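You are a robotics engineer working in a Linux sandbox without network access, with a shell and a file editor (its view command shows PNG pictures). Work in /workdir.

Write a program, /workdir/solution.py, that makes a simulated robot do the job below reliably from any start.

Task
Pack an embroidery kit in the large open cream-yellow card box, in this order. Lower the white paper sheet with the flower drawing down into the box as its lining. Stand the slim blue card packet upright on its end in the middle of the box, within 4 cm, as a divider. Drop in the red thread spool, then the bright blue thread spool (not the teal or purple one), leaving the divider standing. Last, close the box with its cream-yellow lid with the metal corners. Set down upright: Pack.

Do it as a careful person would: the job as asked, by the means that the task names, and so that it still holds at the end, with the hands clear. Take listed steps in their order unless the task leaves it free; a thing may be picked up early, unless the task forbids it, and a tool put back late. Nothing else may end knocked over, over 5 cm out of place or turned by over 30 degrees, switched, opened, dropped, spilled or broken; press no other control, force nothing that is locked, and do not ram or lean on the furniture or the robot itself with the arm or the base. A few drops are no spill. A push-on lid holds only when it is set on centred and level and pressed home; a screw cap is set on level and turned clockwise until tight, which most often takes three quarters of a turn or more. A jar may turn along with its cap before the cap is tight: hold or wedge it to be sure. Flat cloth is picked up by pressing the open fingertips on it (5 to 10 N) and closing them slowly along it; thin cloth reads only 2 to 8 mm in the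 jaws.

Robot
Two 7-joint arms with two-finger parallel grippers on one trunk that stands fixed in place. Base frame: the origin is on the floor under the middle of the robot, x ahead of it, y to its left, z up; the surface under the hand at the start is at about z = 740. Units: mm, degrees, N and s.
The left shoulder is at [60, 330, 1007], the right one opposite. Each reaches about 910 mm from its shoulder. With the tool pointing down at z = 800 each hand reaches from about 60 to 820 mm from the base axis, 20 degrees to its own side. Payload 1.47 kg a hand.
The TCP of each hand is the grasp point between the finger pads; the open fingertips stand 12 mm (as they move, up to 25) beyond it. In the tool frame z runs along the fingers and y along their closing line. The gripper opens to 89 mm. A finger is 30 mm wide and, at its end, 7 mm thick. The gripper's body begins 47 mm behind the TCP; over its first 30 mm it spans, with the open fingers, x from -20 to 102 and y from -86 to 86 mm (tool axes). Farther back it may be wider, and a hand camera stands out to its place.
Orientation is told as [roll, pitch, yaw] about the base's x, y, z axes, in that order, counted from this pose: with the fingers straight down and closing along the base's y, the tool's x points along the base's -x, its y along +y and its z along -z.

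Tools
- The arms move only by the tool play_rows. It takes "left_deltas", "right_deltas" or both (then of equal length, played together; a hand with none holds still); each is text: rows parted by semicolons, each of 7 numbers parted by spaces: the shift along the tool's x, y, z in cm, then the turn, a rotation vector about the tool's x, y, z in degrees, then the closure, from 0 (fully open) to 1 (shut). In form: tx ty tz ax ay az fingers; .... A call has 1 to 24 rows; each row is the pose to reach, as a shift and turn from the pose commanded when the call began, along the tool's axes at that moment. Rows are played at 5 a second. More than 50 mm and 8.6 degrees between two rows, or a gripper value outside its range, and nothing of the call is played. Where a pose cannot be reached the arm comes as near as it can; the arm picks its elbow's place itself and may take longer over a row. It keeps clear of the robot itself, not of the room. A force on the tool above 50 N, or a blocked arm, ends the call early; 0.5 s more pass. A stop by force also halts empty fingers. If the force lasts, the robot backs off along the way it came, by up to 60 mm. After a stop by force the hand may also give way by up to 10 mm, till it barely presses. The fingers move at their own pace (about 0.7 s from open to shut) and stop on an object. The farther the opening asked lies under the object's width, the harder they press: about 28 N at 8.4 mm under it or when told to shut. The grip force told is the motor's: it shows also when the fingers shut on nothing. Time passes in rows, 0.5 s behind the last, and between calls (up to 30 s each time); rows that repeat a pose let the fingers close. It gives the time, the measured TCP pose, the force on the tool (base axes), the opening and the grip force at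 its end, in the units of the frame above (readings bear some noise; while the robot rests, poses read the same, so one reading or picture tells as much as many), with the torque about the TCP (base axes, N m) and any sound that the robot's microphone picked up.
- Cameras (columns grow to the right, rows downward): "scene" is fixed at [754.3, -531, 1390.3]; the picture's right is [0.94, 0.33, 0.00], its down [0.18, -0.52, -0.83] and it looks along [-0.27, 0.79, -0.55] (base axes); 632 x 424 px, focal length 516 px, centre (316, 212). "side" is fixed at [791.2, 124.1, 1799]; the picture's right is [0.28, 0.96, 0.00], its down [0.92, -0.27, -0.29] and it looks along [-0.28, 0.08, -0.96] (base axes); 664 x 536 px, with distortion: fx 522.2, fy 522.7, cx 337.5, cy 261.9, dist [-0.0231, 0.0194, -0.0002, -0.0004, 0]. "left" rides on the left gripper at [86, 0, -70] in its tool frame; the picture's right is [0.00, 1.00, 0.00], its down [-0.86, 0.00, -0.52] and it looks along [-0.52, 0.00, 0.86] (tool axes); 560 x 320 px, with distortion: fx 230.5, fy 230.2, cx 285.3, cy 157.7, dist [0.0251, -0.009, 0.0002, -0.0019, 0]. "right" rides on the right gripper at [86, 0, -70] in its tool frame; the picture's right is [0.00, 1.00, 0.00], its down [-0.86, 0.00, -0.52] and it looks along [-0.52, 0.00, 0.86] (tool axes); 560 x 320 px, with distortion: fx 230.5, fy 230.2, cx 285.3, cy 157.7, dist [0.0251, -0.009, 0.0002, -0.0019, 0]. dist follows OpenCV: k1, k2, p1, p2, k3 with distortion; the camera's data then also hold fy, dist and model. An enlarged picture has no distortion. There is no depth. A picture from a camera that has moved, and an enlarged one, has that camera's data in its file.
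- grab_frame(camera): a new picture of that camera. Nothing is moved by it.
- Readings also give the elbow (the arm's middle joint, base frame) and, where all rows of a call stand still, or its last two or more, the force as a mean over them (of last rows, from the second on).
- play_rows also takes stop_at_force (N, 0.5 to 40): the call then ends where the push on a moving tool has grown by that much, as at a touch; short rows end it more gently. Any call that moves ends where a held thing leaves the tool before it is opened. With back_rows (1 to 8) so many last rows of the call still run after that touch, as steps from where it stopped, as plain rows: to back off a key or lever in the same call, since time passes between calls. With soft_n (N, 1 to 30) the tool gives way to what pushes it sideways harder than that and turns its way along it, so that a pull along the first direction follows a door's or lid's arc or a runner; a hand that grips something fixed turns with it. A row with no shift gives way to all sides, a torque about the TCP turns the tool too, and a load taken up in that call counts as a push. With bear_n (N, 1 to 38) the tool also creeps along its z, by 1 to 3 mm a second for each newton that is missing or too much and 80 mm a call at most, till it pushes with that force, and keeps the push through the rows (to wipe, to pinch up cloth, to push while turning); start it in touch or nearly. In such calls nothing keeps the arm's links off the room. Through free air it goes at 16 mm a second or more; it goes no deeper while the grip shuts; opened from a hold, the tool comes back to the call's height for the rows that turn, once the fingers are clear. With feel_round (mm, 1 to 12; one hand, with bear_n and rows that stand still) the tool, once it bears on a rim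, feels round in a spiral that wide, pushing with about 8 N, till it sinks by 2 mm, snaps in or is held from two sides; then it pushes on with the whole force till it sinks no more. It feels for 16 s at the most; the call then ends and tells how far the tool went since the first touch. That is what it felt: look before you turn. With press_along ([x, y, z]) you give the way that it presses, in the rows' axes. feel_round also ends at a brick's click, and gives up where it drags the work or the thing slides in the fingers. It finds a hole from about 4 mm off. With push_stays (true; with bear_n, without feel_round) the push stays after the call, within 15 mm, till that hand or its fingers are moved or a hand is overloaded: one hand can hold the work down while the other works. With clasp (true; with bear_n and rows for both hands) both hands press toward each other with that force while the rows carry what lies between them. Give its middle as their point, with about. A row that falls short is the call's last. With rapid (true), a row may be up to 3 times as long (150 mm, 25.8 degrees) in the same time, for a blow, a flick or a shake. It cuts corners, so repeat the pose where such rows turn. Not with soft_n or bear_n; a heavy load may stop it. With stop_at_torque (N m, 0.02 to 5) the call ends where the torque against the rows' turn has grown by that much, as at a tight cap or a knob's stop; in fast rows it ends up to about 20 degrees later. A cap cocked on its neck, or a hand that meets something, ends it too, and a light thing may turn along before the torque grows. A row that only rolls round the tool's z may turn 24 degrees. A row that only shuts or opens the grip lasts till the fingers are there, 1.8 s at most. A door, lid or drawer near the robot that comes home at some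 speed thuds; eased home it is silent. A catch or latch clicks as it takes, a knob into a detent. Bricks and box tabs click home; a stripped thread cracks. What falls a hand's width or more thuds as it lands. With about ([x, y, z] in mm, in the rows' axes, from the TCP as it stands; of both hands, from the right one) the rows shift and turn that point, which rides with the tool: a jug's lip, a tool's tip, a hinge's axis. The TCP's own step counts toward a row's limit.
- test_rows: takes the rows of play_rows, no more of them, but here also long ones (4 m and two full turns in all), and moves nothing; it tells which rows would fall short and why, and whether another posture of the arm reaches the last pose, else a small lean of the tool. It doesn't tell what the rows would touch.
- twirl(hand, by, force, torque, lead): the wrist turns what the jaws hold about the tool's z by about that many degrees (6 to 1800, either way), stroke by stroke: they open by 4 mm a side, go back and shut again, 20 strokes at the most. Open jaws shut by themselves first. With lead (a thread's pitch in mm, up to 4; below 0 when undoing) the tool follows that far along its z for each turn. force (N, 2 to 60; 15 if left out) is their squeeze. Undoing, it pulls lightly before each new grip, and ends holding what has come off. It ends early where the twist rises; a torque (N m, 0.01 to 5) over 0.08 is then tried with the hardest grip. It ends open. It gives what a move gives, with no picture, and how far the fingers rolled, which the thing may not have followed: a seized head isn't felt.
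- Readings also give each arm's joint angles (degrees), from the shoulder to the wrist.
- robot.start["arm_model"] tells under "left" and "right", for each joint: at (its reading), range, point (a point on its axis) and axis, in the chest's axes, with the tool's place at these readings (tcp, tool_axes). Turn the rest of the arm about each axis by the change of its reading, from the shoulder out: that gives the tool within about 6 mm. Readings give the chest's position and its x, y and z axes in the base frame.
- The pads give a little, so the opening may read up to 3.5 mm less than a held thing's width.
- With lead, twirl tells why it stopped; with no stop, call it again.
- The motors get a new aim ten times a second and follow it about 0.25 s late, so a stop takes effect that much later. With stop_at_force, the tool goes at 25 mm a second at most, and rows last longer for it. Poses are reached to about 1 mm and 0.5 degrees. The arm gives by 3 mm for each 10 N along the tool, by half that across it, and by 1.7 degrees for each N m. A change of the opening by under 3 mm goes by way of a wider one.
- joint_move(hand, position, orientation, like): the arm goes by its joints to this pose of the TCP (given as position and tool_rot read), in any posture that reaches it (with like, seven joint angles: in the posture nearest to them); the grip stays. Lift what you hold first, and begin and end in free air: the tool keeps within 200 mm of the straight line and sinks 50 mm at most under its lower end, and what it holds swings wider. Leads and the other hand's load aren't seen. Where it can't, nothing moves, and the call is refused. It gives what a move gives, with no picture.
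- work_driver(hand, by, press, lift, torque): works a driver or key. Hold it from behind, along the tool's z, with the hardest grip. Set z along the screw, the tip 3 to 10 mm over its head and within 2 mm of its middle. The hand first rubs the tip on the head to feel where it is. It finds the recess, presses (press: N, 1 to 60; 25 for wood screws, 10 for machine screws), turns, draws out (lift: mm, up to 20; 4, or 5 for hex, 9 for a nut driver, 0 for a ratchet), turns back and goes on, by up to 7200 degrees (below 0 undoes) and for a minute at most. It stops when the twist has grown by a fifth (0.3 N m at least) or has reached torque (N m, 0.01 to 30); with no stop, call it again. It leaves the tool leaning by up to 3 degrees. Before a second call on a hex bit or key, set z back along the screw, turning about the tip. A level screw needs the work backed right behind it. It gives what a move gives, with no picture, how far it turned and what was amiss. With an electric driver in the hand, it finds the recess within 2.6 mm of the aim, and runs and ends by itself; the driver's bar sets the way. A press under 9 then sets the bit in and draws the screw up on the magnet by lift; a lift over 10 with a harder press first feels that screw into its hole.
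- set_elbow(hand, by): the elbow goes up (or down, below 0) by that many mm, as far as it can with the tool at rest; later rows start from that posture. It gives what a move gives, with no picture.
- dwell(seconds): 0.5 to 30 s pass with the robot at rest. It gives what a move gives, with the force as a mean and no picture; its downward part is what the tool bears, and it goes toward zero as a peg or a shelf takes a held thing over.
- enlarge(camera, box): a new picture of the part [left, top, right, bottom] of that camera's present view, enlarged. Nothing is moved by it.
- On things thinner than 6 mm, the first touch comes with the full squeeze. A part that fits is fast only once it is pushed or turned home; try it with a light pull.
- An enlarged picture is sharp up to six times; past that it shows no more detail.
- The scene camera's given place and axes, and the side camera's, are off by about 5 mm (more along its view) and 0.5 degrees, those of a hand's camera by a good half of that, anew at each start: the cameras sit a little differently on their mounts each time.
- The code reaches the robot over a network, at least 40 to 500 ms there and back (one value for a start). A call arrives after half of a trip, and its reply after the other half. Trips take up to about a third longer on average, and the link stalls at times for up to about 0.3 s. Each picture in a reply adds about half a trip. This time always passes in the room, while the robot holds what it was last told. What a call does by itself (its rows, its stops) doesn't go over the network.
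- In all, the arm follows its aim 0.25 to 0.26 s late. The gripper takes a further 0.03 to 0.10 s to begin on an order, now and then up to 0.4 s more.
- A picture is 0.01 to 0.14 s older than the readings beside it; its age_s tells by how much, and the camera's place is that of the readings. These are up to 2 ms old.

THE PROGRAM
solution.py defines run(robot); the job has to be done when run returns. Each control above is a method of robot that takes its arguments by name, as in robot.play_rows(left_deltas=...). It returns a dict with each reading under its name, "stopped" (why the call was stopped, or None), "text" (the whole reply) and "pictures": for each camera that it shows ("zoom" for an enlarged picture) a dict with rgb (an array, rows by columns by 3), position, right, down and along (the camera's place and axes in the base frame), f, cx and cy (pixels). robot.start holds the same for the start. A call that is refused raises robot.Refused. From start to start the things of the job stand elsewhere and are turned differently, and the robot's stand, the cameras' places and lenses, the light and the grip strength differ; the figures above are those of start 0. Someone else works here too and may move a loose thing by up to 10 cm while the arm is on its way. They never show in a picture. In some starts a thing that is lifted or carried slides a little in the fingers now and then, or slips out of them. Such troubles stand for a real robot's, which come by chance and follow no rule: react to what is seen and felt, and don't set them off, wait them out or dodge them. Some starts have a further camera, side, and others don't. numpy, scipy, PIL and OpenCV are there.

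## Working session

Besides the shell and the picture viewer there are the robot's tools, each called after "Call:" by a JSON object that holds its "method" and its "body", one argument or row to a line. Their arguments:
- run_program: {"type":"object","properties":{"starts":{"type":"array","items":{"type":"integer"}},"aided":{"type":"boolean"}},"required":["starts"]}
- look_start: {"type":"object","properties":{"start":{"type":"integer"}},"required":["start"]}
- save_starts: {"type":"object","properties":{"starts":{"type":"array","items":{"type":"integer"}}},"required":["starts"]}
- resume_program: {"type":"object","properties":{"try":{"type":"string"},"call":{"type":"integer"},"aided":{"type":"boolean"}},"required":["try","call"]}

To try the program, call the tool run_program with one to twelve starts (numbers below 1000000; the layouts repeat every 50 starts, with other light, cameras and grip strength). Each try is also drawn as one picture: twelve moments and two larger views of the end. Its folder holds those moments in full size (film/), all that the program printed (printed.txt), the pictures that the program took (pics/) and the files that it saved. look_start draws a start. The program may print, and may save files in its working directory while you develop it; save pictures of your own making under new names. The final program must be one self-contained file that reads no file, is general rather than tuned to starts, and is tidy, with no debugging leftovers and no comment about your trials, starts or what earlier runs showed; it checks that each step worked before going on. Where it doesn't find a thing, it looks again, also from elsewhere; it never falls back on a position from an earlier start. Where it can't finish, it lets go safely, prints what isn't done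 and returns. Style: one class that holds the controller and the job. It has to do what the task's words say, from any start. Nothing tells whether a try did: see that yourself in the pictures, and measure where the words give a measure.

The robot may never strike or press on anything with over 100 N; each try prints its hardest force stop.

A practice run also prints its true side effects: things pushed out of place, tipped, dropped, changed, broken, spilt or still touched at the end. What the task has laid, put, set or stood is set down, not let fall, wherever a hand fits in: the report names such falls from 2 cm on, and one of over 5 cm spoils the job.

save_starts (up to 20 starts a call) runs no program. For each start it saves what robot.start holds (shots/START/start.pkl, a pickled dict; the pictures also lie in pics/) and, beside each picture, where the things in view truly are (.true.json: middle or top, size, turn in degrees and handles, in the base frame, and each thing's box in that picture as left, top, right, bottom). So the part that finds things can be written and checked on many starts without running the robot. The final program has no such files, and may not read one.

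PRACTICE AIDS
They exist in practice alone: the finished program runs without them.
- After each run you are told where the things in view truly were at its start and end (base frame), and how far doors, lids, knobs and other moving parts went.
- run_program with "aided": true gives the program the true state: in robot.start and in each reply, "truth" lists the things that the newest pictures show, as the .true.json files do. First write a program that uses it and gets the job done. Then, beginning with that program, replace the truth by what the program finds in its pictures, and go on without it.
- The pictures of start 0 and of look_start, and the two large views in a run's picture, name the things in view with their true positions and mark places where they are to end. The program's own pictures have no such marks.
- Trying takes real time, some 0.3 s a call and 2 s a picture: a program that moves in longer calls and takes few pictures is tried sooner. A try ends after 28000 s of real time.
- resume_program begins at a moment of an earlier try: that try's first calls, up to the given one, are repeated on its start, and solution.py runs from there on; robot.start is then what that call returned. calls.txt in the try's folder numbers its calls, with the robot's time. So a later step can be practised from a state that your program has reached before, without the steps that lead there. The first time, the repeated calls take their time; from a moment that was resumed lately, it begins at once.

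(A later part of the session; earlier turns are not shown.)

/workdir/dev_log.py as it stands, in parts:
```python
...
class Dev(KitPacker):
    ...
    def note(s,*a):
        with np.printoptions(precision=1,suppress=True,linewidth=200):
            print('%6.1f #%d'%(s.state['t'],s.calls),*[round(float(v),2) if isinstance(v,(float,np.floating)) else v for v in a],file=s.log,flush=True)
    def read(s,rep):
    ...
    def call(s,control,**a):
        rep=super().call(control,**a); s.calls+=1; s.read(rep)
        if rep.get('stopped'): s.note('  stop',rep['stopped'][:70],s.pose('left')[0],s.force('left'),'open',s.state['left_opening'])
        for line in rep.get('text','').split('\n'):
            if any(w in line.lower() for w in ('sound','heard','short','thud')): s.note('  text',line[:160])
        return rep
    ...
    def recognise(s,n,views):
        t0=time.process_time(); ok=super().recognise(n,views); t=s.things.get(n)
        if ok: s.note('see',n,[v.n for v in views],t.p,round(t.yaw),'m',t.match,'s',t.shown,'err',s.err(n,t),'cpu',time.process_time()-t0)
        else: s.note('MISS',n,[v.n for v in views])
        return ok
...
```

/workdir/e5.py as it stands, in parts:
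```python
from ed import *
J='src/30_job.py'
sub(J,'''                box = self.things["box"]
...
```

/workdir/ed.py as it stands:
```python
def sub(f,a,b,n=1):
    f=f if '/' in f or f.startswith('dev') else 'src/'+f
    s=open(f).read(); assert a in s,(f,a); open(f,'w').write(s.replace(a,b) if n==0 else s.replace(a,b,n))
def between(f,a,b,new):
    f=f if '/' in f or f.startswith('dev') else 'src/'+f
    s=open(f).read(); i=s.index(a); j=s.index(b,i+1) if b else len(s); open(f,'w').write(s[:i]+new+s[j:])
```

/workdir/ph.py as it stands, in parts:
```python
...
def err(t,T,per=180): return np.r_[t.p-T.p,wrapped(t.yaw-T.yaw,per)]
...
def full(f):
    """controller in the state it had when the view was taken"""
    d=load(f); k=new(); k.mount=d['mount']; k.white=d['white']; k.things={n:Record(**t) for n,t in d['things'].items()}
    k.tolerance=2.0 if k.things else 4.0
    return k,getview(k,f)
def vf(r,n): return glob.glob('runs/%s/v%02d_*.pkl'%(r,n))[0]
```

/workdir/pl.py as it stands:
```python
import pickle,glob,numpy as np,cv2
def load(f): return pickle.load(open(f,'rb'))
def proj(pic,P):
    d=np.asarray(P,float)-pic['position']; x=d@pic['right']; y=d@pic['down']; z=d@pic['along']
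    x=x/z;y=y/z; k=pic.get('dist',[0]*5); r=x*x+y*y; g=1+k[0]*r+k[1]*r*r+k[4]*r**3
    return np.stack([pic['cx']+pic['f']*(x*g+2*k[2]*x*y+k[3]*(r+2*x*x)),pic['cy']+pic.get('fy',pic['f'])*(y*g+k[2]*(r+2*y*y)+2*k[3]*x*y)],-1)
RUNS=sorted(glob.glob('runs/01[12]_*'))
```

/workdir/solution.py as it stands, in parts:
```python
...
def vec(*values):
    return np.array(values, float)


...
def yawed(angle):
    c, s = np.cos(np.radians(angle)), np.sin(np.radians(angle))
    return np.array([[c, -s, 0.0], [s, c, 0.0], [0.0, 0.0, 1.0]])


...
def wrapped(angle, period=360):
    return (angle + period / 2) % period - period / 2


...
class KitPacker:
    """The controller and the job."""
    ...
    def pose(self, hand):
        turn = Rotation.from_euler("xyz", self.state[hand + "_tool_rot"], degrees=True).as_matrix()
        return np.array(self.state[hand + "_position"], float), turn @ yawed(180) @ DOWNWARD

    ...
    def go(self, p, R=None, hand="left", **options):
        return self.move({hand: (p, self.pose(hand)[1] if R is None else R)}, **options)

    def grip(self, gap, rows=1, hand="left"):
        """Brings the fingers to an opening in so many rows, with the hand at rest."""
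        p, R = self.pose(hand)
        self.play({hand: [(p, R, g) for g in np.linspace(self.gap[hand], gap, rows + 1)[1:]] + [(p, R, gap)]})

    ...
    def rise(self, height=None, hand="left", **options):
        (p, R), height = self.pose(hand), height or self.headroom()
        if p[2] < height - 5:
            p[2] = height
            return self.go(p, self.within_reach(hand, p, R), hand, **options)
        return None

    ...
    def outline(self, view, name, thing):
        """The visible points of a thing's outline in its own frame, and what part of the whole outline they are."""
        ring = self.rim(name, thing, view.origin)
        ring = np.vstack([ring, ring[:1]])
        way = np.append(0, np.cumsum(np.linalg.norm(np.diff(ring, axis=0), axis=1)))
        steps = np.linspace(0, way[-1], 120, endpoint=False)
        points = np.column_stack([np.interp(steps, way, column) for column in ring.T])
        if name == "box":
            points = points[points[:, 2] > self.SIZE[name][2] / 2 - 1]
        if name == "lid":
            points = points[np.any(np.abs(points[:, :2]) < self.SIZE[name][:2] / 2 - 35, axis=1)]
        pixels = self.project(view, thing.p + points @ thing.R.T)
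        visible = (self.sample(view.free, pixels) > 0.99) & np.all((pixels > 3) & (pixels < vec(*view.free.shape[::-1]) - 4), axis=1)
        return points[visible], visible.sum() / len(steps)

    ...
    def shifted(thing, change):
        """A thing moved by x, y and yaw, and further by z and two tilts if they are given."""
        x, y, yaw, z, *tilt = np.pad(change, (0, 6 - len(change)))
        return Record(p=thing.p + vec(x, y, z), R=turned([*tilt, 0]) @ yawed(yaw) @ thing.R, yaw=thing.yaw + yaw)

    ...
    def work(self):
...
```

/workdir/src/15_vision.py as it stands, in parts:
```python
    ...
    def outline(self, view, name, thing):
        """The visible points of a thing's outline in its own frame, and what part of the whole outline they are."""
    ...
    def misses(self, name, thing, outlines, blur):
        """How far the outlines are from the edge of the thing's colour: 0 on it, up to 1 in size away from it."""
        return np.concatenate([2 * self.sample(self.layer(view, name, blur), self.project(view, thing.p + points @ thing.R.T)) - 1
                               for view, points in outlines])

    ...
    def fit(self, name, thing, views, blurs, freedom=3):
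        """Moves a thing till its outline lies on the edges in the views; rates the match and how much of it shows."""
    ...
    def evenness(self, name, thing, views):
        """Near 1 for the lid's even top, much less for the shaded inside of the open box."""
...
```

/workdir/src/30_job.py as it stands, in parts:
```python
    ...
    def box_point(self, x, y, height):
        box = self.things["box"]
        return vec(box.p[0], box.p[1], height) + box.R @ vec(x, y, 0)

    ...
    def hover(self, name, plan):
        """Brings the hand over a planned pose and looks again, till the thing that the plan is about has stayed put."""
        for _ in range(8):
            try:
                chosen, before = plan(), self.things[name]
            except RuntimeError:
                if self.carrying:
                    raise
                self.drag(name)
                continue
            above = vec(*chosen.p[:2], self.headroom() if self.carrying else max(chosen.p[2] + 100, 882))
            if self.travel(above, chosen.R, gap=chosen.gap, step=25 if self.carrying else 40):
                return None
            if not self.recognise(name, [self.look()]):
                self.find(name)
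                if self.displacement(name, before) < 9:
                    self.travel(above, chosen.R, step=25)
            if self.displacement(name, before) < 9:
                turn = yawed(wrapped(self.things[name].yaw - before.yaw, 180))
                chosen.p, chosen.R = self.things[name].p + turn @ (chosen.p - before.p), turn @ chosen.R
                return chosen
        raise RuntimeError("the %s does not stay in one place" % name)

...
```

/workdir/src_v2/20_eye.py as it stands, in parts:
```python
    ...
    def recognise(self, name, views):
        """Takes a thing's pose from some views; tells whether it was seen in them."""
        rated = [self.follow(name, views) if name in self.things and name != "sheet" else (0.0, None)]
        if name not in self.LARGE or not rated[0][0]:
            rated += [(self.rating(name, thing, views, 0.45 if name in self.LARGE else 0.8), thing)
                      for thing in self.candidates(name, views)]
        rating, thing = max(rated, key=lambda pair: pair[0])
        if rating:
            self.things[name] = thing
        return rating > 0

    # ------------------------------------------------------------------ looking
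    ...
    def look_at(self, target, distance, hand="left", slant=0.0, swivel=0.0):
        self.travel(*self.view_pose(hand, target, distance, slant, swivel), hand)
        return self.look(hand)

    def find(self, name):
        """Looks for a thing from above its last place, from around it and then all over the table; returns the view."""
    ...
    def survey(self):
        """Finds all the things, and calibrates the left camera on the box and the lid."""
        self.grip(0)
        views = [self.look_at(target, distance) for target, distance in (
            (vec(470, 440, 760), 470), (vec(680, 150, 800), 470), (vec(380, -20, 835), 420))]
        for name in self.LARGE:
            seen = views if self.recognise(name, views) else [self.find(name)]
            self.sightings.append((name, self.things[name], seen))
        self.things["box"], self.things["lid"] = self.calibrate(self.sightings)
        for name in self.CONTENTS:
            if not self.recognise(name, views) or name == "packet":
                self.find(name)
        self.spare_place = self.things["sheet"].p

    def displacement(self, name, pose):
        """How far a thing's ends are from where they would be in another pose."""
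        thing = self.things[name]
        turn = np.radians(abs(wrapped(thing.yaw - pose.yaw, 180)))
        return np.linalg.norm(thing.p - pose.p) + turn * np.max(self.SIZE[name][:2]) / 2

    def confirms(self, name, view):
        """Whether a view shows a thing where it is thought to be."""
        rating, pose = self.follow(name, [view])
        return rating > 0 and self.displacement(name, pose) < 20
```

View /workdir/m.png

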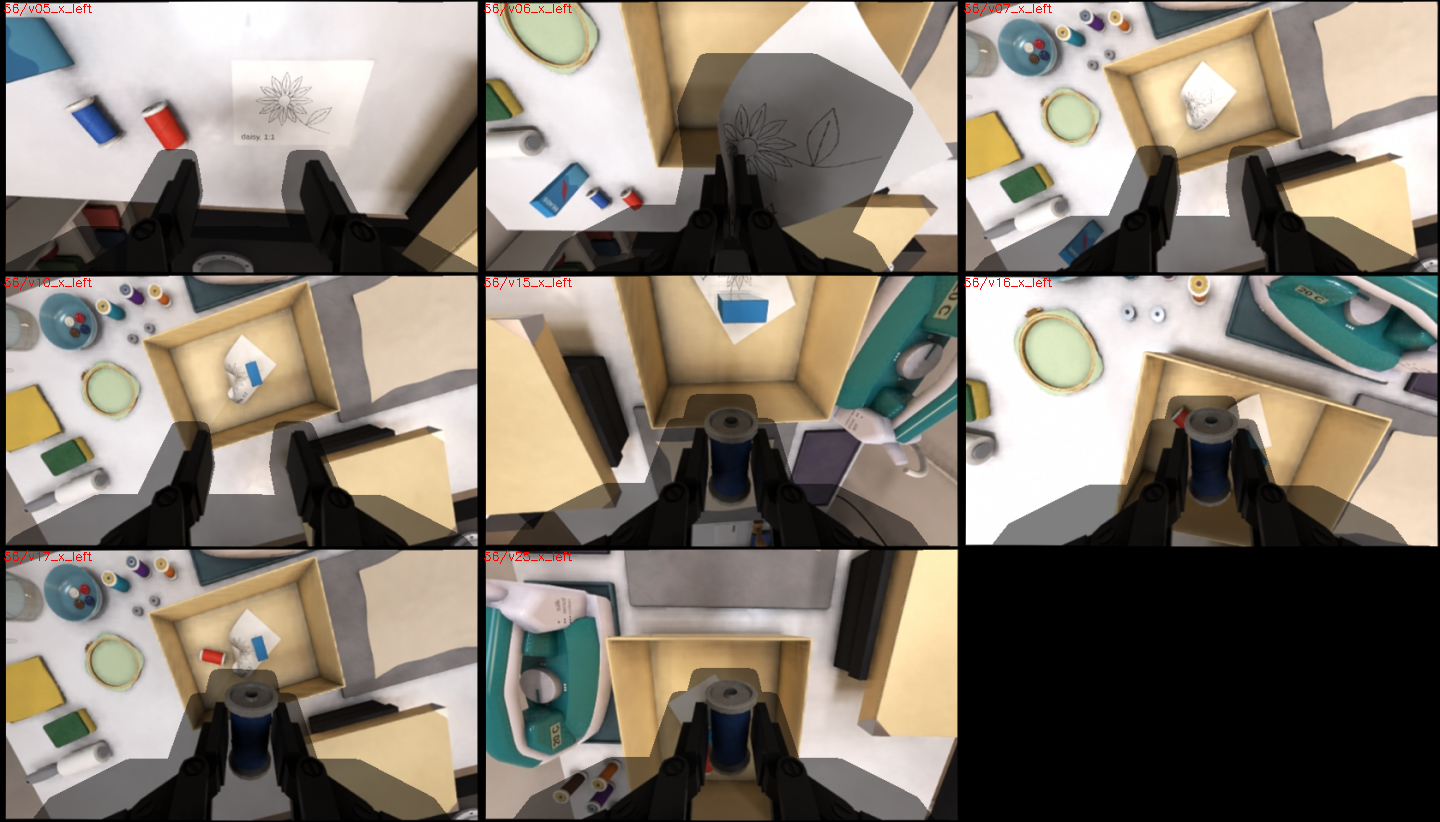

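```bash
cd /workdir && cat > t1.py <<'E'
from ph import *
import re
for r in sorted(glob.glob('runs/04[56]_*')):
    for l in open(r+'/log.txt'):
        m=re.search(r'MISS box \[(\d+)\]',l)
        if m:
            k,v=full(vf(r[5:],int(m.group(1))))
            t=k.fit('box',k.things['box'],[v],(6,3,1.5))
            pts,sh=k.outline(v,'box',t); sides=np.abs(pts[:,:2]/k.SIZE['box'][:2]).argmax(axis=1)
            hits=1-np.abs(k.misses('box',t,[(v,pts)],k.tolerance))
            print(r[5:],m.group(1),k.carrying,'m %.2f s %.2f ev %.2f'%(t.match,t.shown,k.evenness('box',t,[v])),err(t,v.truth['box']),[( (sides==i).sum(), round(hits[sides==i].mean(),2) if (sides==i).any() else 0) for i in (0,1)])
E
python t1.py 2>&1 | sed 's/np.int64//g; s/np.float64//g'
```

```text
045_start19 12 red spool m 0.00 s 0.23 ev 0.69 [ 0.4 -0.8  0.   1. ] [((28), (0.76)), ((0), 0)]
045_start19 16 blue spool m 0.40 s 0.54 ev 0.60 [2.5 0.1 0.  0.7] [((38), (0.79)), ((27), (0.4))]
045_start22 12 red spool m 0.00 s 0.20 ev 0.52 [ 2.7 -2.3  0.  -0. ] [((24), (0.92)), ((0), 0)]
045_start23 20 red spool m 0.41 s 0.57 ev 0.61 [ 1.8  0.2  0.  -0.5] [((42), (0.81)), ((26), (0.41))]
045_start25 13 red spool m 0.00 s 0.23 ev 0.62 [-1.2 -1.1  0.  -0.1] [((28), (0.74)), ((0), 0)]
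045_start32 9 packet m 0.42 s 0.51 ev 0.47 [ 0.9 -1.9  0.   0.6] [((14), (0.42)), ((47), (0.81))]
045_start32 13 red spool m 0.00 s 0.21 ev 0.61 [ 0.1 -1.3  0.  -0.5] [((25), (0.75)), ((0), 0)]
045_start32 17 blue spool m 0.00 s 0.23 ev 0.54 [-1.5  0.4  0.   0.6] [((27), (0.75)), ((0), 0)]
045_start33 12 red spool m 0.41 s 0.53 ev 0.57 [ 2.3 -0.1  0.  -0.2] [((36), (0.83)), ((27), (0.41))]
045_start33 16 blue spool m 0.32 s 0.39 ev 0.51 [-1.2 -0.1  0.  -0.1] [((40), (0.74)), ((7), (0.37))]
045_start34 13 red spool m 0.00 s 0.24 ev 0.59 [ 1.7 -0.1  0.  -0.4] [((29), (0.86)), ((0), 0)]
045_start34 17 blue spool m 0.09 s 0.23 ev 0.49 [-2.2 -5.7  0.   0.1] [((27), (0.83)), ((1), (0.74))]
045_start35 14 red spool m 0.00 s 0.22 ev 0.56 [  0.3 -18.    0.   -0.6] [((26), (0.76)), ((0), 0)]
045_start36 12 red spool m 0.00 s 0.24 ev 0.52 [ 0.8  2.9  0.  -0.3] [((29), (0.82)), ((0), 0)]
045_start37 13 red spool m 0.00 s 0.23 ev 0.55 [ 7.4 18.7  0.  -1.2] [((28), (0.87)), ((0), 0)]
045_start37 17 blue spool m 0.00 s 0.25 ev 0.47 [-2.1 -1.2  0.  -0.9] [((30), (0.85)), ((0), 0)]
045_start38 45 blue spool m 0.00 s 0.24 ev 0.48 [ 2.3 -1.   0.   0.4] [((29), (0.87)), ((0), 0)]
045_start39 20 packet m 0.42 s 0.51 ev 0.50 [ 4.1 -1.3  0.  -0. ] [((13), (0.42)), ((48), (0.81))]
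045_start39 24 red spool m 0.12 s 0.24 ev 0.63 [ 2.5  8.6  0.  -1.1] [((28), (0.65)), ((1), (0.99))]
045_start39 28 blue spool m 0.00 s 0.25 ev 0.47 [-0.2 -1.2  0.  -0.6] [((30), (0.91)), ((0), 0)]
046_start50 9 packet m 0.04 s 0.72 ev 0.41 [-4.3  0.4  0.   0. ] [((35), (0.04)), ((52), (0.66))]
046_start52 6 sheet m 0.48 s 0.32 ev 0.52 [-0.5 -2.8  0.  -0.6] [((4), (0.95)), ((34), (0.85))]
046_start54 23 blue spool m 0.00 s 0.25 ev 0.55 [  1.9 -15.4   0.   -0.4] [((30), (0.77)), ((0), 0)]
046_start55 18 blue spool m 0.12 s 0.33 ev 0.50 [ 1.6 -5.   0.   0.2] [((39), (0.86)), ((1), (0.96))]
046_start56 16 blue spool m 0.00 s 0.23 ev 0.63 [-0.2 -4.6  0.  -0.3] [((0), 0), ((27), (0.96))]
046_start56 19 blue spool m 0.00 s 0.22 ev 0.64 [-1.4 -4.7  0.  -0.2] [((0), 0), ((26), (0.95))]
046_start56 22 blue spool m 0.00 s 0.21 ev 0.64 [-2.5 -4.5  0.  -0.2] [((0), 0), ((25), (0.96))]
046_start56 25 blue spool m 0.00 s 0.23 ev 0.52 [-1.6  3.1  0.  -0.5] [((27), (0.89)), ((0), 0)]
046_start57 6 sheet m 0.47 s 0.32 ev 0.50 [ 0.4 -0.5  0.   0.1] [((4), (0.93)), ((34), (0.91))]
046_start58 7 sheet m 0.46 s 0.28 ev 0.47 [ 2.3 -0.4  0.  -0. ] [((4), (0.93)), ((30), (0.8))]
046_start59 12 red spool m 0.00 s 0.23 ev 0.64 [-0.1  0.3  0.   0.2] [((28), (0.83)), ((0), 0)]
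```

```bash
cd /workdir && cat ed.py && cat > e6.py <<'E'
from ed import *
sub('src/20_eye.py','''        if rating:
            self.things[name] = thing
        return rating > 0
''','''        if rating and name == "box" and name in self.things:
            box = self.things[name]
            turn = wrapped(thing.yaw - box.yaw, 180)
            for other in self.done | {name}:
                p = self.things[other].p
                self.things[other] = self.shifted(self.things[other], (*(thing.p + yawed(turn) @ (p - box.p) - p)[:2], turn))
        elif rating:
            self.things[name] = thing
        return rating > 0
''')
sub('src/20_eye.py','''        """Takes a thing's pose from some views; tells whether it was seen in them."""''','''        """Takes a thing's pose from some views; tells whether it was seen in them. What is packed goes with the box."""''')
sub('src/20_eye.py','''        self.things["box"], self.things["lid"] = self.calibrate(self.sightings)
''','''        sideways = [self.look_at(self.box_point(0, 0, self.RIM), 330, swivel=swivel) for swivel in (65, -65)]
        self.sightings[0][2].extend(view for view in sideways if self.confirms("box", view))
        self.things["box"], self.things["lid"] = self.calibrate(self.sightings)
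''')
sub('src/20_eye.py','''seen = views if self.recognise''','''seen = list(views) if self.recognise''')
sub('src/30_job.py','''        for _ in range(8):
            try:
                chosen, before''','''        for leeway in range(9, 25, 2):
            try:
                chosen, before''')
s=open('src/30_job.py').read().replace('self.displacement(name, before) < 9','self.displacement(name, before) < leeway'); open('src/30_job.py','w').write(s)
E
python e6.py && cat > x14.py <<'E'

class Only(Dev):
    def pack(s): pass
    def close_box(s): pass
    def calibrate(s,S):
        old=dict(s.mount); out=[]
        for keep in ((0,1,2),(0,1,2,3),(0,1,2,4),(0,1,2,3,4)):
            s.mount=dict(old); s.tolerance=4.0
            r=KitPacker.calibrate(s,[(S[0][0],S[0][1],[v for v in S[0][2] if v.n-1 in keep]),S[1]])
            out.append(np.round([*s.err('box',r[0])[:2],*s.err('lid',r[1])[:2]],1).tolist())
        print([v.n for v in S[0][2]],out)
        raise RuntimeError('end')
    def give_up(s): pass
def run(robot):
    Only(robot).work()
E
cat src/*.py dev_log.py x14.py > solution.py
```

```text
def sub(f,a,b,n=1):
    f=f if '/' in f or f.startswith('dev') else 'src/'+f
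    s=open(f).read(); assert a in s,(f,a); open(f,'w').write(s.replace(a,b) if n==0 else s.replace(a,b,n))
def between(f,a,b,new):
    f=f if '/' in f or f.startswith('dev') else 'src/'+f
    s=open(f).read(); i=s.index(a); j=s.index(b,i+1) if b else len(s); open(f,'w').write(s[:i]+new+s[j:])
```

Call:
{"method": "run_program", "body": {
  "starts": [56,52,38,19,33,50,62,63],
  "aided": true
}}

```text
start 56: the program ran to its end; ended at 30 s after 13 calls; force stops 0; side effects: none; picture: runs/047_start56/film.png
truly, at the start (base frame, mm): pattern sheet middle [430.0, 250.0, 740.0]; cream storage box middle [710.0, 131.0, 802.0], turned -179.0 degrees; bead pack middle [480.0, 507.0, 795.0], turned -162.0 degrees; cream storage box top [710.0, 131.0, 744.0], turned -179.0 degrees; thread spool middle [400.0, 400.0, 755.0], turned -105.0 degrees; thread spool middle [400.0, 480.0, 755.0], turned -105.0 degrees; cream storage box lid middle [380.0, -50.0, 835.0], turned 0.0 degrees; archive box lid middle [380.0, -50.0, 806.0], turned 0.0 degrees; archive box middle [380.0, -50.0, 778.0], turned 0.0 degrees; lint roller middle [560.0, 660.0, 766.0], turned -85.0 degrees; sponge middle [650.0, 610.0, 756.0]
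truly, at the end (base frame, mm): pattern sheet middle [430.0, 250.0, 740.0]; cream storage box middle [710.0, 131.0, 802.0], turned -179.0 degrees; bead pack middle [480.0, 507.0, 795.0], turned -162.0 degrees; cream storage box top [710.0, 131.0, 744.0], turned -179.0 degrees; thread spool middle [400.0, 400.0, 755.0], turned -105.0 degrees; thread spool middle [400.0, 480.0, 755.0], turned -105.0 degrees; cream storage box lid middle [380.0, -50.0, 835.0], turned 0.0 degrees; teal iron dial middle [946.0, 52.0, 830.0], turned to 0.0 degrees (shut 0.0, open 270.0); thread spool middle [920.0, 250.0, 768.0], turned -90.0 degrees; bobbin middle [875.0, 305.0, 746.0], turned -90.0 degrees; bobbin middle [865.0, 350.0, 746.0], turned -90.0 degrees; teal iron middle [946.0, 52.0, 824.0], turned 82.0 degrees; thread spool middle [940.0, 305.0, 768.0], turned -90.0 degrees; thread spool middle [925.0, 360.0, 768.0], turned -90.0 degrees; embroidery hoop middle [773.0, 452.0, 744.0], turned 40.0 degrees; thread spool middle [995.0, 280.0, 768.0], turned -90.0 degrees
truly, parts that move: teal iron dial turns from 0 (shut) to 270 (open) degrees: 0 at the start, 0 to 0 on the way, 0 at the end
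[1, 2, 3, 4, 5] [[1.6, -4.9, -0.8, -3.0], [2.6, -1.3, 1.5, -0.3], [1.6, -1.0, 0.5, 0.1], [2.1, -1.1, 1.0, 0.0]]
Stopped: end. Not done: sheet, packet, red spool, blue spool, lid.

start 52: the program ran to its end; ended at 36 s after 14 calls; force stops 0; side effects: none; picture: runs/047_start52/film.png
truly, at the start (base frame, mm): pattern sheet middle [480.0, 200.0, 740.0]; cream storage box middle [741.0, 58.0, 802.0], turned 0.0 degrees; bead pack middle [493.0, 566.0, 795.0], turned 110.0 degrees; cream storage box top [741.0, 58.0, 744.0], turned 0.0 degrees; thread spool middle [450.0, 350.0, 755.0], turned -105.0 degrees; thread spool middle [450.0, 430.0, 755.0], turned -105.0 degrees; cream storage box lid middle [430.0, -100.0, 835.0], turned 0.0 degrees; archive box lid middle [430.0, -100.0, 806.0], turned 0.0 degrees; archive box middle [430.0, -100.0, 778.0], turned 0.0 degrees
truly, at the end (base frame, mm): pattern sheet middle [480.0, 200.0, 740.0]; cream storage box middle [741.0, 58.0, 802.0], turned 0.0 degrees; bead pack middle [493.0, 566.0, 795.0], turned 110.0 degrees; cream storage box top [741.0, 58.0, 744.0], turned 0.0 degrees; thread spool middle [450.0, 350.0, 755.0], turned -105.0 degrees; thread spool middle [450.0, 430.0, 755.0], turned -105.0 degrees; cream storage box lid middle [430.0, -100.0, 835.0], turned 0.0 degrees; bobbin middle [925.0, 255.0, 746.0], turned -90.0 degrees; bobbin middle [915.0, 300.0, 746.0], turned -90.0 degrees; thread spool middle [970.0, 200.0, 768.0], turned -90.0 degrees; embroidery hoop middle [823.0, 403.0, 744.0], turned 40.0 degrees; thread spool middle [975.0, 310.0, 768.0], turned -90.0 degrees; thread spool middle [990.0, 255.0, 768.0], turned -90.0 degrees; teal iron dial middle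 [996.0, 2.0, 830.0], turned to 0.0 degrees (shut 0.0, open 270.0); thread spool middle [1045.0, 230.0, 768.0], turned -90.0 degrees; coat button middle [968.0, 397.0, 746.0], turned -90.0 degrees
truly, parts that move: teal iron dial turns from 0 (shut) to 270 (open) degrees: 0 at the start, 0 to 0 on the way, 0 at the end
[1, 2, 3, 4, 5] [[0.5, -2.7, -2.4, -3.0], [0.5, -3.2, -2.6, -3.4], [-0.4, -1.6, -2.6, -1.9], [-0.4, -2.5, -2.5, -2.4]]
Stopped: end. Not done: sheet, packet, red spool, blue spool, lid.

start 38: the program ran to its end; ended at 31 s after 13 calls; force stops 0; side effects: none; picture: runs/047_start38/film.png
truly, at the start (base frame, mm): pattern sheet middle [480.0, 250.0, 740.0]; cream storage box middle [740.0, 170.0, 802.0], turned 0.0 degrees; bead pack middle [584.0, 254.0, 795.0], turned 164.0 degrees; cream storage box top [740.0, 170.0, 744.0], turned 0.0 degrees; thread spool middle [450.0, 400.0, 755.0], turned -105.0 degrees; thread spool middle [450.0, 480.0, 755.0], turned -105.0 degrees; cream storage box lid middle [430.0, -50.0, 835.0], turned 0.0 degrees; archive box lid middle [430.0, -50.0, 806.0], turned 0.0 degrees; archive box middle [430.0, -50.0, 778.0], turned 0.0 degrees
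truly, at the end (base frame, mm): pattern sheet middle [480.0, 250.0, 740.0]; cream storage box middle [740.0, 170.0, 802.0], turned 0.0 degrees; bead pack middle [584.0, 254.0, 795.0], turned 164.0 degrees; cream storage box top [740.0, 170.0, 744.0], turned 0.0 degrees; thread spool middle [450.0, 400.0, 755.0], turned -105.0 degrees; thread spool middle [450.0, 480.0, 755.0], turned -105.0 degrees; cream storage box lid middle [430.0, -50.0, 835.0], turned 0.0 degrees; bobbin middle [925.0, 305.0, 746.0], turned -90.0 degrees; embroidery hoop middle [823.0, 452.0, 744.0], turned 40.0 degrees; bobbin middle [915.0, 350.0, 746.0], turned -90.0 degrees; thread spool middle [970.0, 250.0, 768.0], turned -90.0 degrees; thread spool middle [975.0, 360.0, 768.0], turned -90.0 degrees; thread spool middle [990.0, 305.0, 768.0], turned -90.0 degrees; teal iron dial middle [996.0, 52.0, 830.0], turned to 0.0 degrees (shut 0.0, open 270.0)
truly, parts that move: teal iron dial turns from 0 (shut) to 270 (open) degrees: 0 at the start, 0 to 0 on the way, 0 at the end
[1, 2, 3, 4, 5] [[3.2, -0.2, 0.4, -2.0], [1.5, -1.0, -1.5, -2.1], [-0.1, -0.3, -2.5, -0.5], [0.4, -1.0, -2.0, -1.0]]
Stopped: end. Not done: sheet, packet, red spool, blue spool, lid.

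start 19: the program ran to its end; ended at 31 s after 14 calls; force stops 0; side effects: none; picture: runs/047_start19/film.png
truly, at the start (base frame, mm): pattern sheet middle [430.0, 250.0, 740.0]; cream storage box middle [687.0, 123.0, 802.0], turned 89.0 degrees; bead pack middle [656.0, 317.0, 795.0], turned 34.0 degrees; cream storage box top [687.0, 123.0, 744.0], turned 89.0 degrees; thread spool middle [400.0, 400.0, 755.0], turned -105.0 degrees; thread spool middle [400.0, 480.0, 755.0], turned -105.0 degrees; cream storage box lid middle [380.0, -50.0, 835.0], turned 0.0 degrees; archive box lid middle [380.0, -50.0, 806.0], turned 0.0 degrees; archive box middle [380.0, -50.0, 778.0], turned 0.0 degrees
truly, at the end (base frame, mm): pattern sheet middle [430.0, 250.0, 740.0]; cream storage box middle [687.0, 123.0, 802.0], turned 89.0 degrees; bead pack middle [656.0, 317.0, 795.0], turned 34.0 degrees; cream storage box top [687.0, 123.0, 744.0], turned 89.0 degrees; thread spool middle [400.0, 400.0, 755.0], turned -105.0 degrees; thread spool middle [400.0, 480.0, 755.0], turned -105.0 degrees; cream storage box lid middle [380.0, -50.0, 835.0], turned 0.0 degrees; teal iron dial middle [946.0, 52.0, 830.0], turned to 0.0 degrees (shut 0.0, open 270.0); thread spool middle [920.0, 250.0, 768.0], turned -90.0 degrees; teal iron middle [946.0, 52.0, 824.0], turned 82.0 degrees; bobbin middle [875.0, 305.0, 746.0], turned -90.0 degrees; bobbin middle [865.0, 350.0, 746.0], turned -90.0 degrees; thread spool middle [940.0, 305.0, 768.0], turned -90.0 degrees; thread spool middle [925.0, 360.0, 768.0], turned -90.0 degrees
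truly, parts that move: teal iron dial turns from 0 (shut) to 270 (open) degrees: 0 at the start, 0 to 0 on the way, 0 at the end
[1, 2, 3, 4, 5] [[2.7, 2.1, 2.8, 1.4], [2.8, -0.4, 1.9, -0.8], [2.2, 0.1, 1.2, -0.0], [2.4, -0.5, 1.4, -0.6]]
Stopped: end. Not done: sheet, packet, red spool, blue spool, lid.

start 33: the program ran to its end; ended at 32 s after 13 calls; force stops 0; side effects: none; picture: runs/047_start33/film.png
truly, at the start (base frame, mm): pattern sheet middle [430.0, 250.0, 740.0]; cream storage box middle [690.0, 121.0, 802.0], turned -97.0 degrees; bead pack middle [601.0, 440.0, 795.0], turned 35.0 degrees; cream storage box top [690.0, 121.0, 744.0], turned -97.0 degrees; thread spool middle [400.0, 400.0, 755.0], turned -105.0 degrees; thread spool middle [400.0, 480.0, 755.0], turned -105.0 degrees; cream storage box lid middle [380.0, -50.0, 835.0], turned 0.0 degrees; archive box lid middle [380.0, -50.0, 806.0], turned 0.0 degrees; archive box middle [380.0, -50.0, 778.0], turned 0.0 degrees
truly, at the end (base frame, mm): pattern sheet middle [430.0, 250.0, 740.0]; cream storage box middle [690.0, 121.0, 802.0], turned -97.0 degrees; bead pack middle [601.0, 440.0, 795.0], turned 35.0 degrees; cream storage box top [690.0, 121.0, 744.0], turned -97.0 degrees; thread spool middle [400.0, 400.0, 755.0], turned -105.0 degrees; thread spool middle [400.0, 480.0, 755.0], turned -105.0 degrees; cream storage box lid middle [380.0, -50.0, 835.0], turned 0.0 degrees; teal iron dial middle [946.0, 52.0, 830.0], turned to 0.0 degrees (shut 0.0, open 270.0); thread spool middle [920.0, 250.0, 768.0], turned -90.0 degrees; bobbin middle [875.0, 305.0, 746.0], turned -90.0 degrees; teal iron middle [946.0, 52.0, 824.0], turned 82.0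 degrees; bobbin middle [865.0, 350.0, 746.0], turned -90.0 degrees; thread spool middle [940.0, 305.0, 768.0], turned -90.0 degrees; thread spool middle [925.0, 360.0, 768.0], turned -90.0 degrees; embroidery hoop middle [773.0, 452.0, 744.0], turned 40.0 degrees
truly, parts that move: teal iron dial turns from 0 (shut) to 270 (open) degrees: 0 at the start, 0 to 0 on the way, 0 at the end
[1, 2, 3, 4, 5] [[2.4, -0.2, 1.2, 0.4], [3.1, 0.7, 1.9, 0.7], [2.0, 0.8, 1.4, 1.2], [2.6, 0.8, 1.6, 1.2]]
Stopped: end. Not done: sheet, packet, red spool, blue spool, lid.

start 50: the program ran to its end; ended at 33 s after 14 calls; force stops 0; side effects: none; picture: runs/047_start50/film.png
truly, at the start (base frame, mm): pattern sheet middle [480.0, 300.0, 740.0]; cream storage box middle [740.0, 220.0, 802.0], turned 0.0 degrees; bead pack middle [566.0, 535.0, 795.0], turned 170.0 degrees; cream storage box top [740.0, 220.0, 744.0], turned 0.0 degrees; thread spool middle [450.0, 450.0, 755.0], turned -105.0 degrees; thread spool middle [450.0, 530.0, 755.0], turned -105.0 degrees; cream storage box lid middle [430.0, 0.0, 835.0], turned 0.0 degrees; archive box lid middle [430.0, 0.0, 806.0], turned 0.0 degrees; archive box middle [430.0, 0.0, 778.0], turned 0.0 degrees
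truly, at the end (base frame, mm): pattern sheet middle [480.0, 300.0, 740.0]; cream storage box middle [740.0, 220.0, 802.0], turned 0.0 degrees; bead pack middle [566.0, 535.0, 795.0], turned 170.0 degrees; cream storage box top [740.0, 220.0, 744.0], turned 0.0 degrees; thread spool middle [450.0, 450.0, 755.0], turned -105.0 degrees; thread spool middle [450.0, 530.0, 755.0], turned -105.0 degrees; cream storage box lid middle [430.0, 0.0, 835.0], turned 0.0 degrees; bobbin middle [925.0, 355.0, 746.0], turned -90.0 degrees; bobbin middle [915.0, 400.0, 746.0], turned -90.0 degrees; embroidery hoop middle [823.0, 503.0, 744.0], turned 40.0 degrees; thread spool middle [970.0, 300.0, 768.0], turned -90.0 degrees; thread spool middle [990.0, 355.0, 768.0], turned -90.0 degrees; thread spool middle [975.0, 410.0, 768.0], turned -90.0 degrees; teal iron dial middle [996.0, 102.0, 830.0], turned to 0.0 degrees (shut 0.0, open 270.0)
truly, parts that move: teal iron dial turns from 0 (shut) to 270 (open) degrees: 0 at the start, 0 to 0 on the way, 0 at the end
[1, 2, 3, 4, 5] [[0.3, 2.7, 0.1, 1.5], [-0.4, 0.3, -1.3, -0.1], [-1.0, 1.0, -1.7, 0.9], [-0.9, 0.4, -1.5, 0.4]]
Stopped: end. Not done: sheet, packet, red spool, blue spool, lid.

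start 62: the program ran to its end; ended at 33 s after 13 calls; force stops 0; side effects: none; picture: runs/047_start62/film.png
truly, at the start (base frame, mm): pattern sheet middle [430.0, 250.0, 740.0]; cream storage box middle [690.0, 170.0, 802.0], turned 0.0 degrees; bead pack middle [565.0, 494.0, 795.0], turned -44.0 degrees; cream storage box top [690.0, 170.0, 744.0], turned 0.0 degrees; thread spool middle [400.0, 400.0, 755.0], turned -105.0 degrees; thread spool middle [400.0, 480.0, 755.0], turned -105.0 degrees; cream storage box lid middle [380.0, -50.0, 835.0], turned 0.0 degrees; archive box lid middle [380.0, -50.0, 806.0], turned 0.0 degrees; lint roller middle [560.0, 660.0, 766.0], turned -85.0 degrees; sponge middle [650.0, 610.0, 756.0]; archive box middle [380.0, -50.0, 778.0], turned 0.0 degrees
truly, at the end (base frame, mm): pattern sheet middle [430.0, 250.0, 740.0]; cream storage box middle [690.0, 170.0, 802.0], turned 0.0 degrees; bead pack middle [565.0, 494.0, 795.0], turned -44.0 degrees; cream storage box top [690.0, 170.0, 744.0], turned 0.0 degrees; thread spool middle [400.0, 400.0, 755.0], turned -105.0 degrees; thread spool middle [400.0, 480.0, 755.0], turned -105.0 degrees; cream storage box lid middle [380.0, -50.0, 835.0], turned 0.0 degrees; thread spool middle [920.0, 250.0, 768.0], turned -90.0 degrees; bobbin middle [875.0, 305.0, 746.0], turned -90.0 degrees; teal iron dial middle [946.0, 52.0, 830.0], turned to 0.0 degrees (shut 0.0, open 270.0); bobbin middle [865.0, 350.0, 746.0], turned -90.0 degrees; thread spool middle [940.0, 305.0, 768.0], turned -90.0 degrees; embroidery hoop middle [773.0, 452.0, 744.0], turned 40.0 degrees; thread spool middle [925.0, 360.0, 768.0], turned -90.0 degrees; teal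 iron middle [946.0, 52.0, 824.0], turned 82.0 degrees
truly, parts that move: teal iron dial turns from 0 (shut) to 270 (open) degrees: 0 at the start, 0 to 0 on the way, 0 at the end
[1, 2, 3, 4, 5] [[-1.9, -0.4, -4.6, 0.2], [0.0, -0.7, -3.1, -0.7], [-1.3, 0.3, -3.9, 0.4], [-0.6, -0.4, -3.1, -0.2]]
Stopped: end. Not done: sheet, packet, red spool, blue spool, lid.

start 63: the program ran to its end; ended at 30 s after 13 calls; force stops 0; side effects: none; picture: runs/047_start63/film.png
truly, at the start (base frame, mm): pattern sheet middle [430.0, 300.0, 740.0]; cream storage box middle [690.0, 174.0, 802.0], turned 3.0 degrees; bead pack middle [630.0, 545.0, 795.0], turned 127.0 degrees; cream storage box top [690.0, 174.0, 744.0], turned 3.0 degrees; thread spool middle [400.0, 450.0, 755.0], turned -105.0 degrees; thread spool middle [400.0, 530.0, 755.0], turned -105.0 degrees; cream storage box lid middle [380.0, 0.0, 835.0], turned 0.0 degrees; archive box lid middle [380.0, 0.0, 806.0], turned 0.0 degrees; archive box middle [380.0, 0.0, 778.0], turned 0.0 degrees
truly, at the end (base frame, mm): pattern sheet middle [430.0, 300.0, 740.0]; cream storage box middle [690.0, 174.0, 802.0], turned 3.0 degrees; bead pack middle [630.0, 545.0, 795.0], turned 127.0 degrees; cream storage box top [690.0, 174.0, 744.0], turned 3.0 degrees; thread spool middle [400.0, 450.0, 755.0], turned -105.0 degrees; thread spool middle [400.0, 530.0, 755.0], turned -105.0 degrees; cream storage box lid middle [380.0, 0.0, 835.0], turned 0.0 degrees; teal iron dial middle [946.0, 102.0, 830.0], turned to 0.0 degrees (shut 0.0, open 270.0); thread spool middle [920.0, 300.0, 768.0], turned -90.0 degrees; teal iron middle [946.0, 102.0, 824.0], turned 82.0 degrees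; bobbin middle [875.0, 355.0, 746.0], turned -90.0 degrees; bobbin middle [865.0, 400.0, 746.0], turned -90.0 degrees; thread spool middle [940.0, 355.0, 768.0], turned -90.0 degrees; thread spool middle [925.0, 410.0, 768.0], turned -90.0 degrees
truly, parts that move: teal iron dial turns from 0 (shut) to 270 (open) degrees: 0 at the start, 0 to 0 on the way, 0 at the end
[1, 2, 3, 4, 5] [[1.2, 0.7, 1.2, 1.6], [0.8, -0.1, -0.0, 0.8], [1.4, 0.1, 0.7, 1.0], [0.8, 0.2, -0.0, 0.9]]
Stopped: end. Not done: sheet, packet, red spool, blue spool, lid.
```

```bash
cd /workdir && cat > e7.py <<'E'
from ed import *
sub('src/20_eye.py','''        sideways = [self.look_at(self.box_point(0, 0, self.RIM), 330, swivel=swivel) for swivel in (65, -65)]
        self.sightings[0][2].extend(view for view in sideways if self.confirms("box", view))
''','''            if name == "box":
                sideways = self.look_at(self.box_point(0, 0, self.RIM), 330, swivel=-65)
                seen += [sideways] * self.confirms(name, sideways)
''')
between('src/20_eye.py','        for name in self.LARGE:\n            seen = list','        self.things["box"], self.things["lid"] = self.calibrate(self.sightings)','''        for name in self.LARGE:
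            seen = views if self.recognise(name, views) else [self.find(name)]
            if name == "box":
                sideways = self.look_at(self.box_point(0, 0, self.RIM), 330, swivel=-65)
                seen = seen + [sideways] if self.confirms(name, sideways) else seen
            self.sightings.append((name, self.things[name], seen))
''')
E
python e7.py; grep -n "def survey" -A20 src/20_eye.py; cat sl.py; python sl.py | tail -40
cat > x11.py <<'E'

class Fault(Dev):
    drops=0
    def pinch(s,g):
        ok=super().pinch(g); print('held %s h%d'%(ok,s.truth['sheet'].tilt),end='; ')
        if ok and s.drops<1:
            s.drops+=1; rng=np.random.default_rng(int(s.truth['box'].p.sum()+s.truth['packet'].p.sum())+s.drops); p,R=s.pose('left')
            k=rng.uniform(0,0.3); q=p+(s.box_point(0,0,990)-p)*k; q[2]=rng.uniform(830,1015); s.go(vec(*p[:2],q[2])); s.go(q); s.grip(40); s.slipped=True; s.call('dwell',seconds=1.5); s.rise(990)
            t=s.truth['sheet']; C=np.array(s.raw['sheet']['corners']); print('fell %d'%q[2],np.round(t.p-g.p).astype(int),'h%d'%t.tilt,'up' if np.cross(C[1]-C[0],C[3]-C[0])[2]>0 else 'DOWN',end='; '); return False
        return ok
    def survey(s):
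        super().survey(); s.CONTENTS=('sheet',)
    def close_box(s): print('end',s.truth['sheet'].p-s.truth['box'].p,'h',s.truth['sheet'].tilt)
def run(robot):
    d=Fault(robot)
    try: d.work()
    except Exception as e:
        d.note(traceback.format_exc()); print('CRASH',repr(e))
E
cat src/*.py dev_log.py x11.py > solution.py
```

```text
95:    def survey(self):
96-        """Finds all the things, and calibrates the left camera on the box and the lid."""
97-        self.grip(0)
98-        views = [self.look_at(target, distance) for target, distance in (
99-            (vec(470, 440, 760), 470), (vec(680, 150, 800), 470), (vec(380, -20, 835), 420))]
100-        for name in self.LARGE:
101-            seen = views if self.recognise(name, views) else [self.find(name)]
102-            if name == "box":
103-                sideways = self.look_at(self.box_point(0, 0, self.RIM), 330, swivel=-65)
104-                seen = seen + [sideways] if self.confirms(name, sideways) else seen
105-            self.sightings.append((name, self.things[name], seen))
106-        self.things["box"], self.things["lid"] = self.calibrate(self.sightings)
107-        for name in self.CONTENTS:
108-            if not self.recognise(name, views) or name == "packet":
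109-                self.find(name)
110-        self.spare_place = self.things["sheet"].p
111-
112-    def displacement(self, name, pose):
113-        """How far a thing's ends are from where they would be in another pose."""
114-        thing = self.things[name]
115-        turn = np.radians(abs(wrapped(thing.yaw - pose.yaw, 180)))
import glob,re,collections
D=collections.defaultdict(list)
for f in sorted(glob.glob('runs/*/log.txt')):
    r,s=re.search(r'runs/(\d+)_start(\d+)',f).groups(); L=open(f).read().split('\n'); what=None; ev=[]; n=collections.Counter(); last=-9
    for l in L:
        m=re.search(r'plan (pinch the sheet|grasp the \w+)',l)
        if m: what=m.group(1).split()[-1][0]; n[what]+=1
        if 'left the tool' in l and re.match(r' *[\d.]+ #',l):
            t=float(l.split()[0])
            if t-last>4: ev.append(what or '?')
            last=t
    if 'p' in n or ev: D[int(s)].append('%d%s'%(int(r),''.join(ev).upper()))
print('; '.join('%d: %s'%(s,' '.join(D[s])) for s in sorted(D)))
0: 11 20PB 22? 23?; 1: 12 20 28? 32S 43?; 2: 12 19P 43?; 3: 12 25P; 4: 25; 5: 12 20; 6: 25; 7: 12 20 32S; 8: 25 40S; 9: 11 20; 10: 12 25; 11: 25; 12: 25; 13: 25P 40S; 14: 12 19; 15: 25; 16: 25; 17: 25B; 18: 12 28? 30PP; 19: 30 45B; 20: 11 20B; 21: 30 41SSSSSSS; 22: 30 45; 23: 12 20B 22? 23? 24? 45B; 24: 30 35 36S 39; 25: 30B 45B; 26: 30 35 36; 27: 30; 28: 30PP; 29: 30; 30: 19 36SP 39; 31: 30P; 32: 30 45; 33: 12 35 45B; 34: 35 36PPPP 45; 35: 35PP 45; 36: 35 45; 37: 35 36 45; 38: 11 35PP 36P 45PPP; 39: 12 20 45; 50: 46; 51: 46; 52: 46PPPP; 53: 46; 54: 46P; 55: 46; 56: 46; 57: 46; 58: 46; 59: 46B; 60: 46; 61: 46
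```

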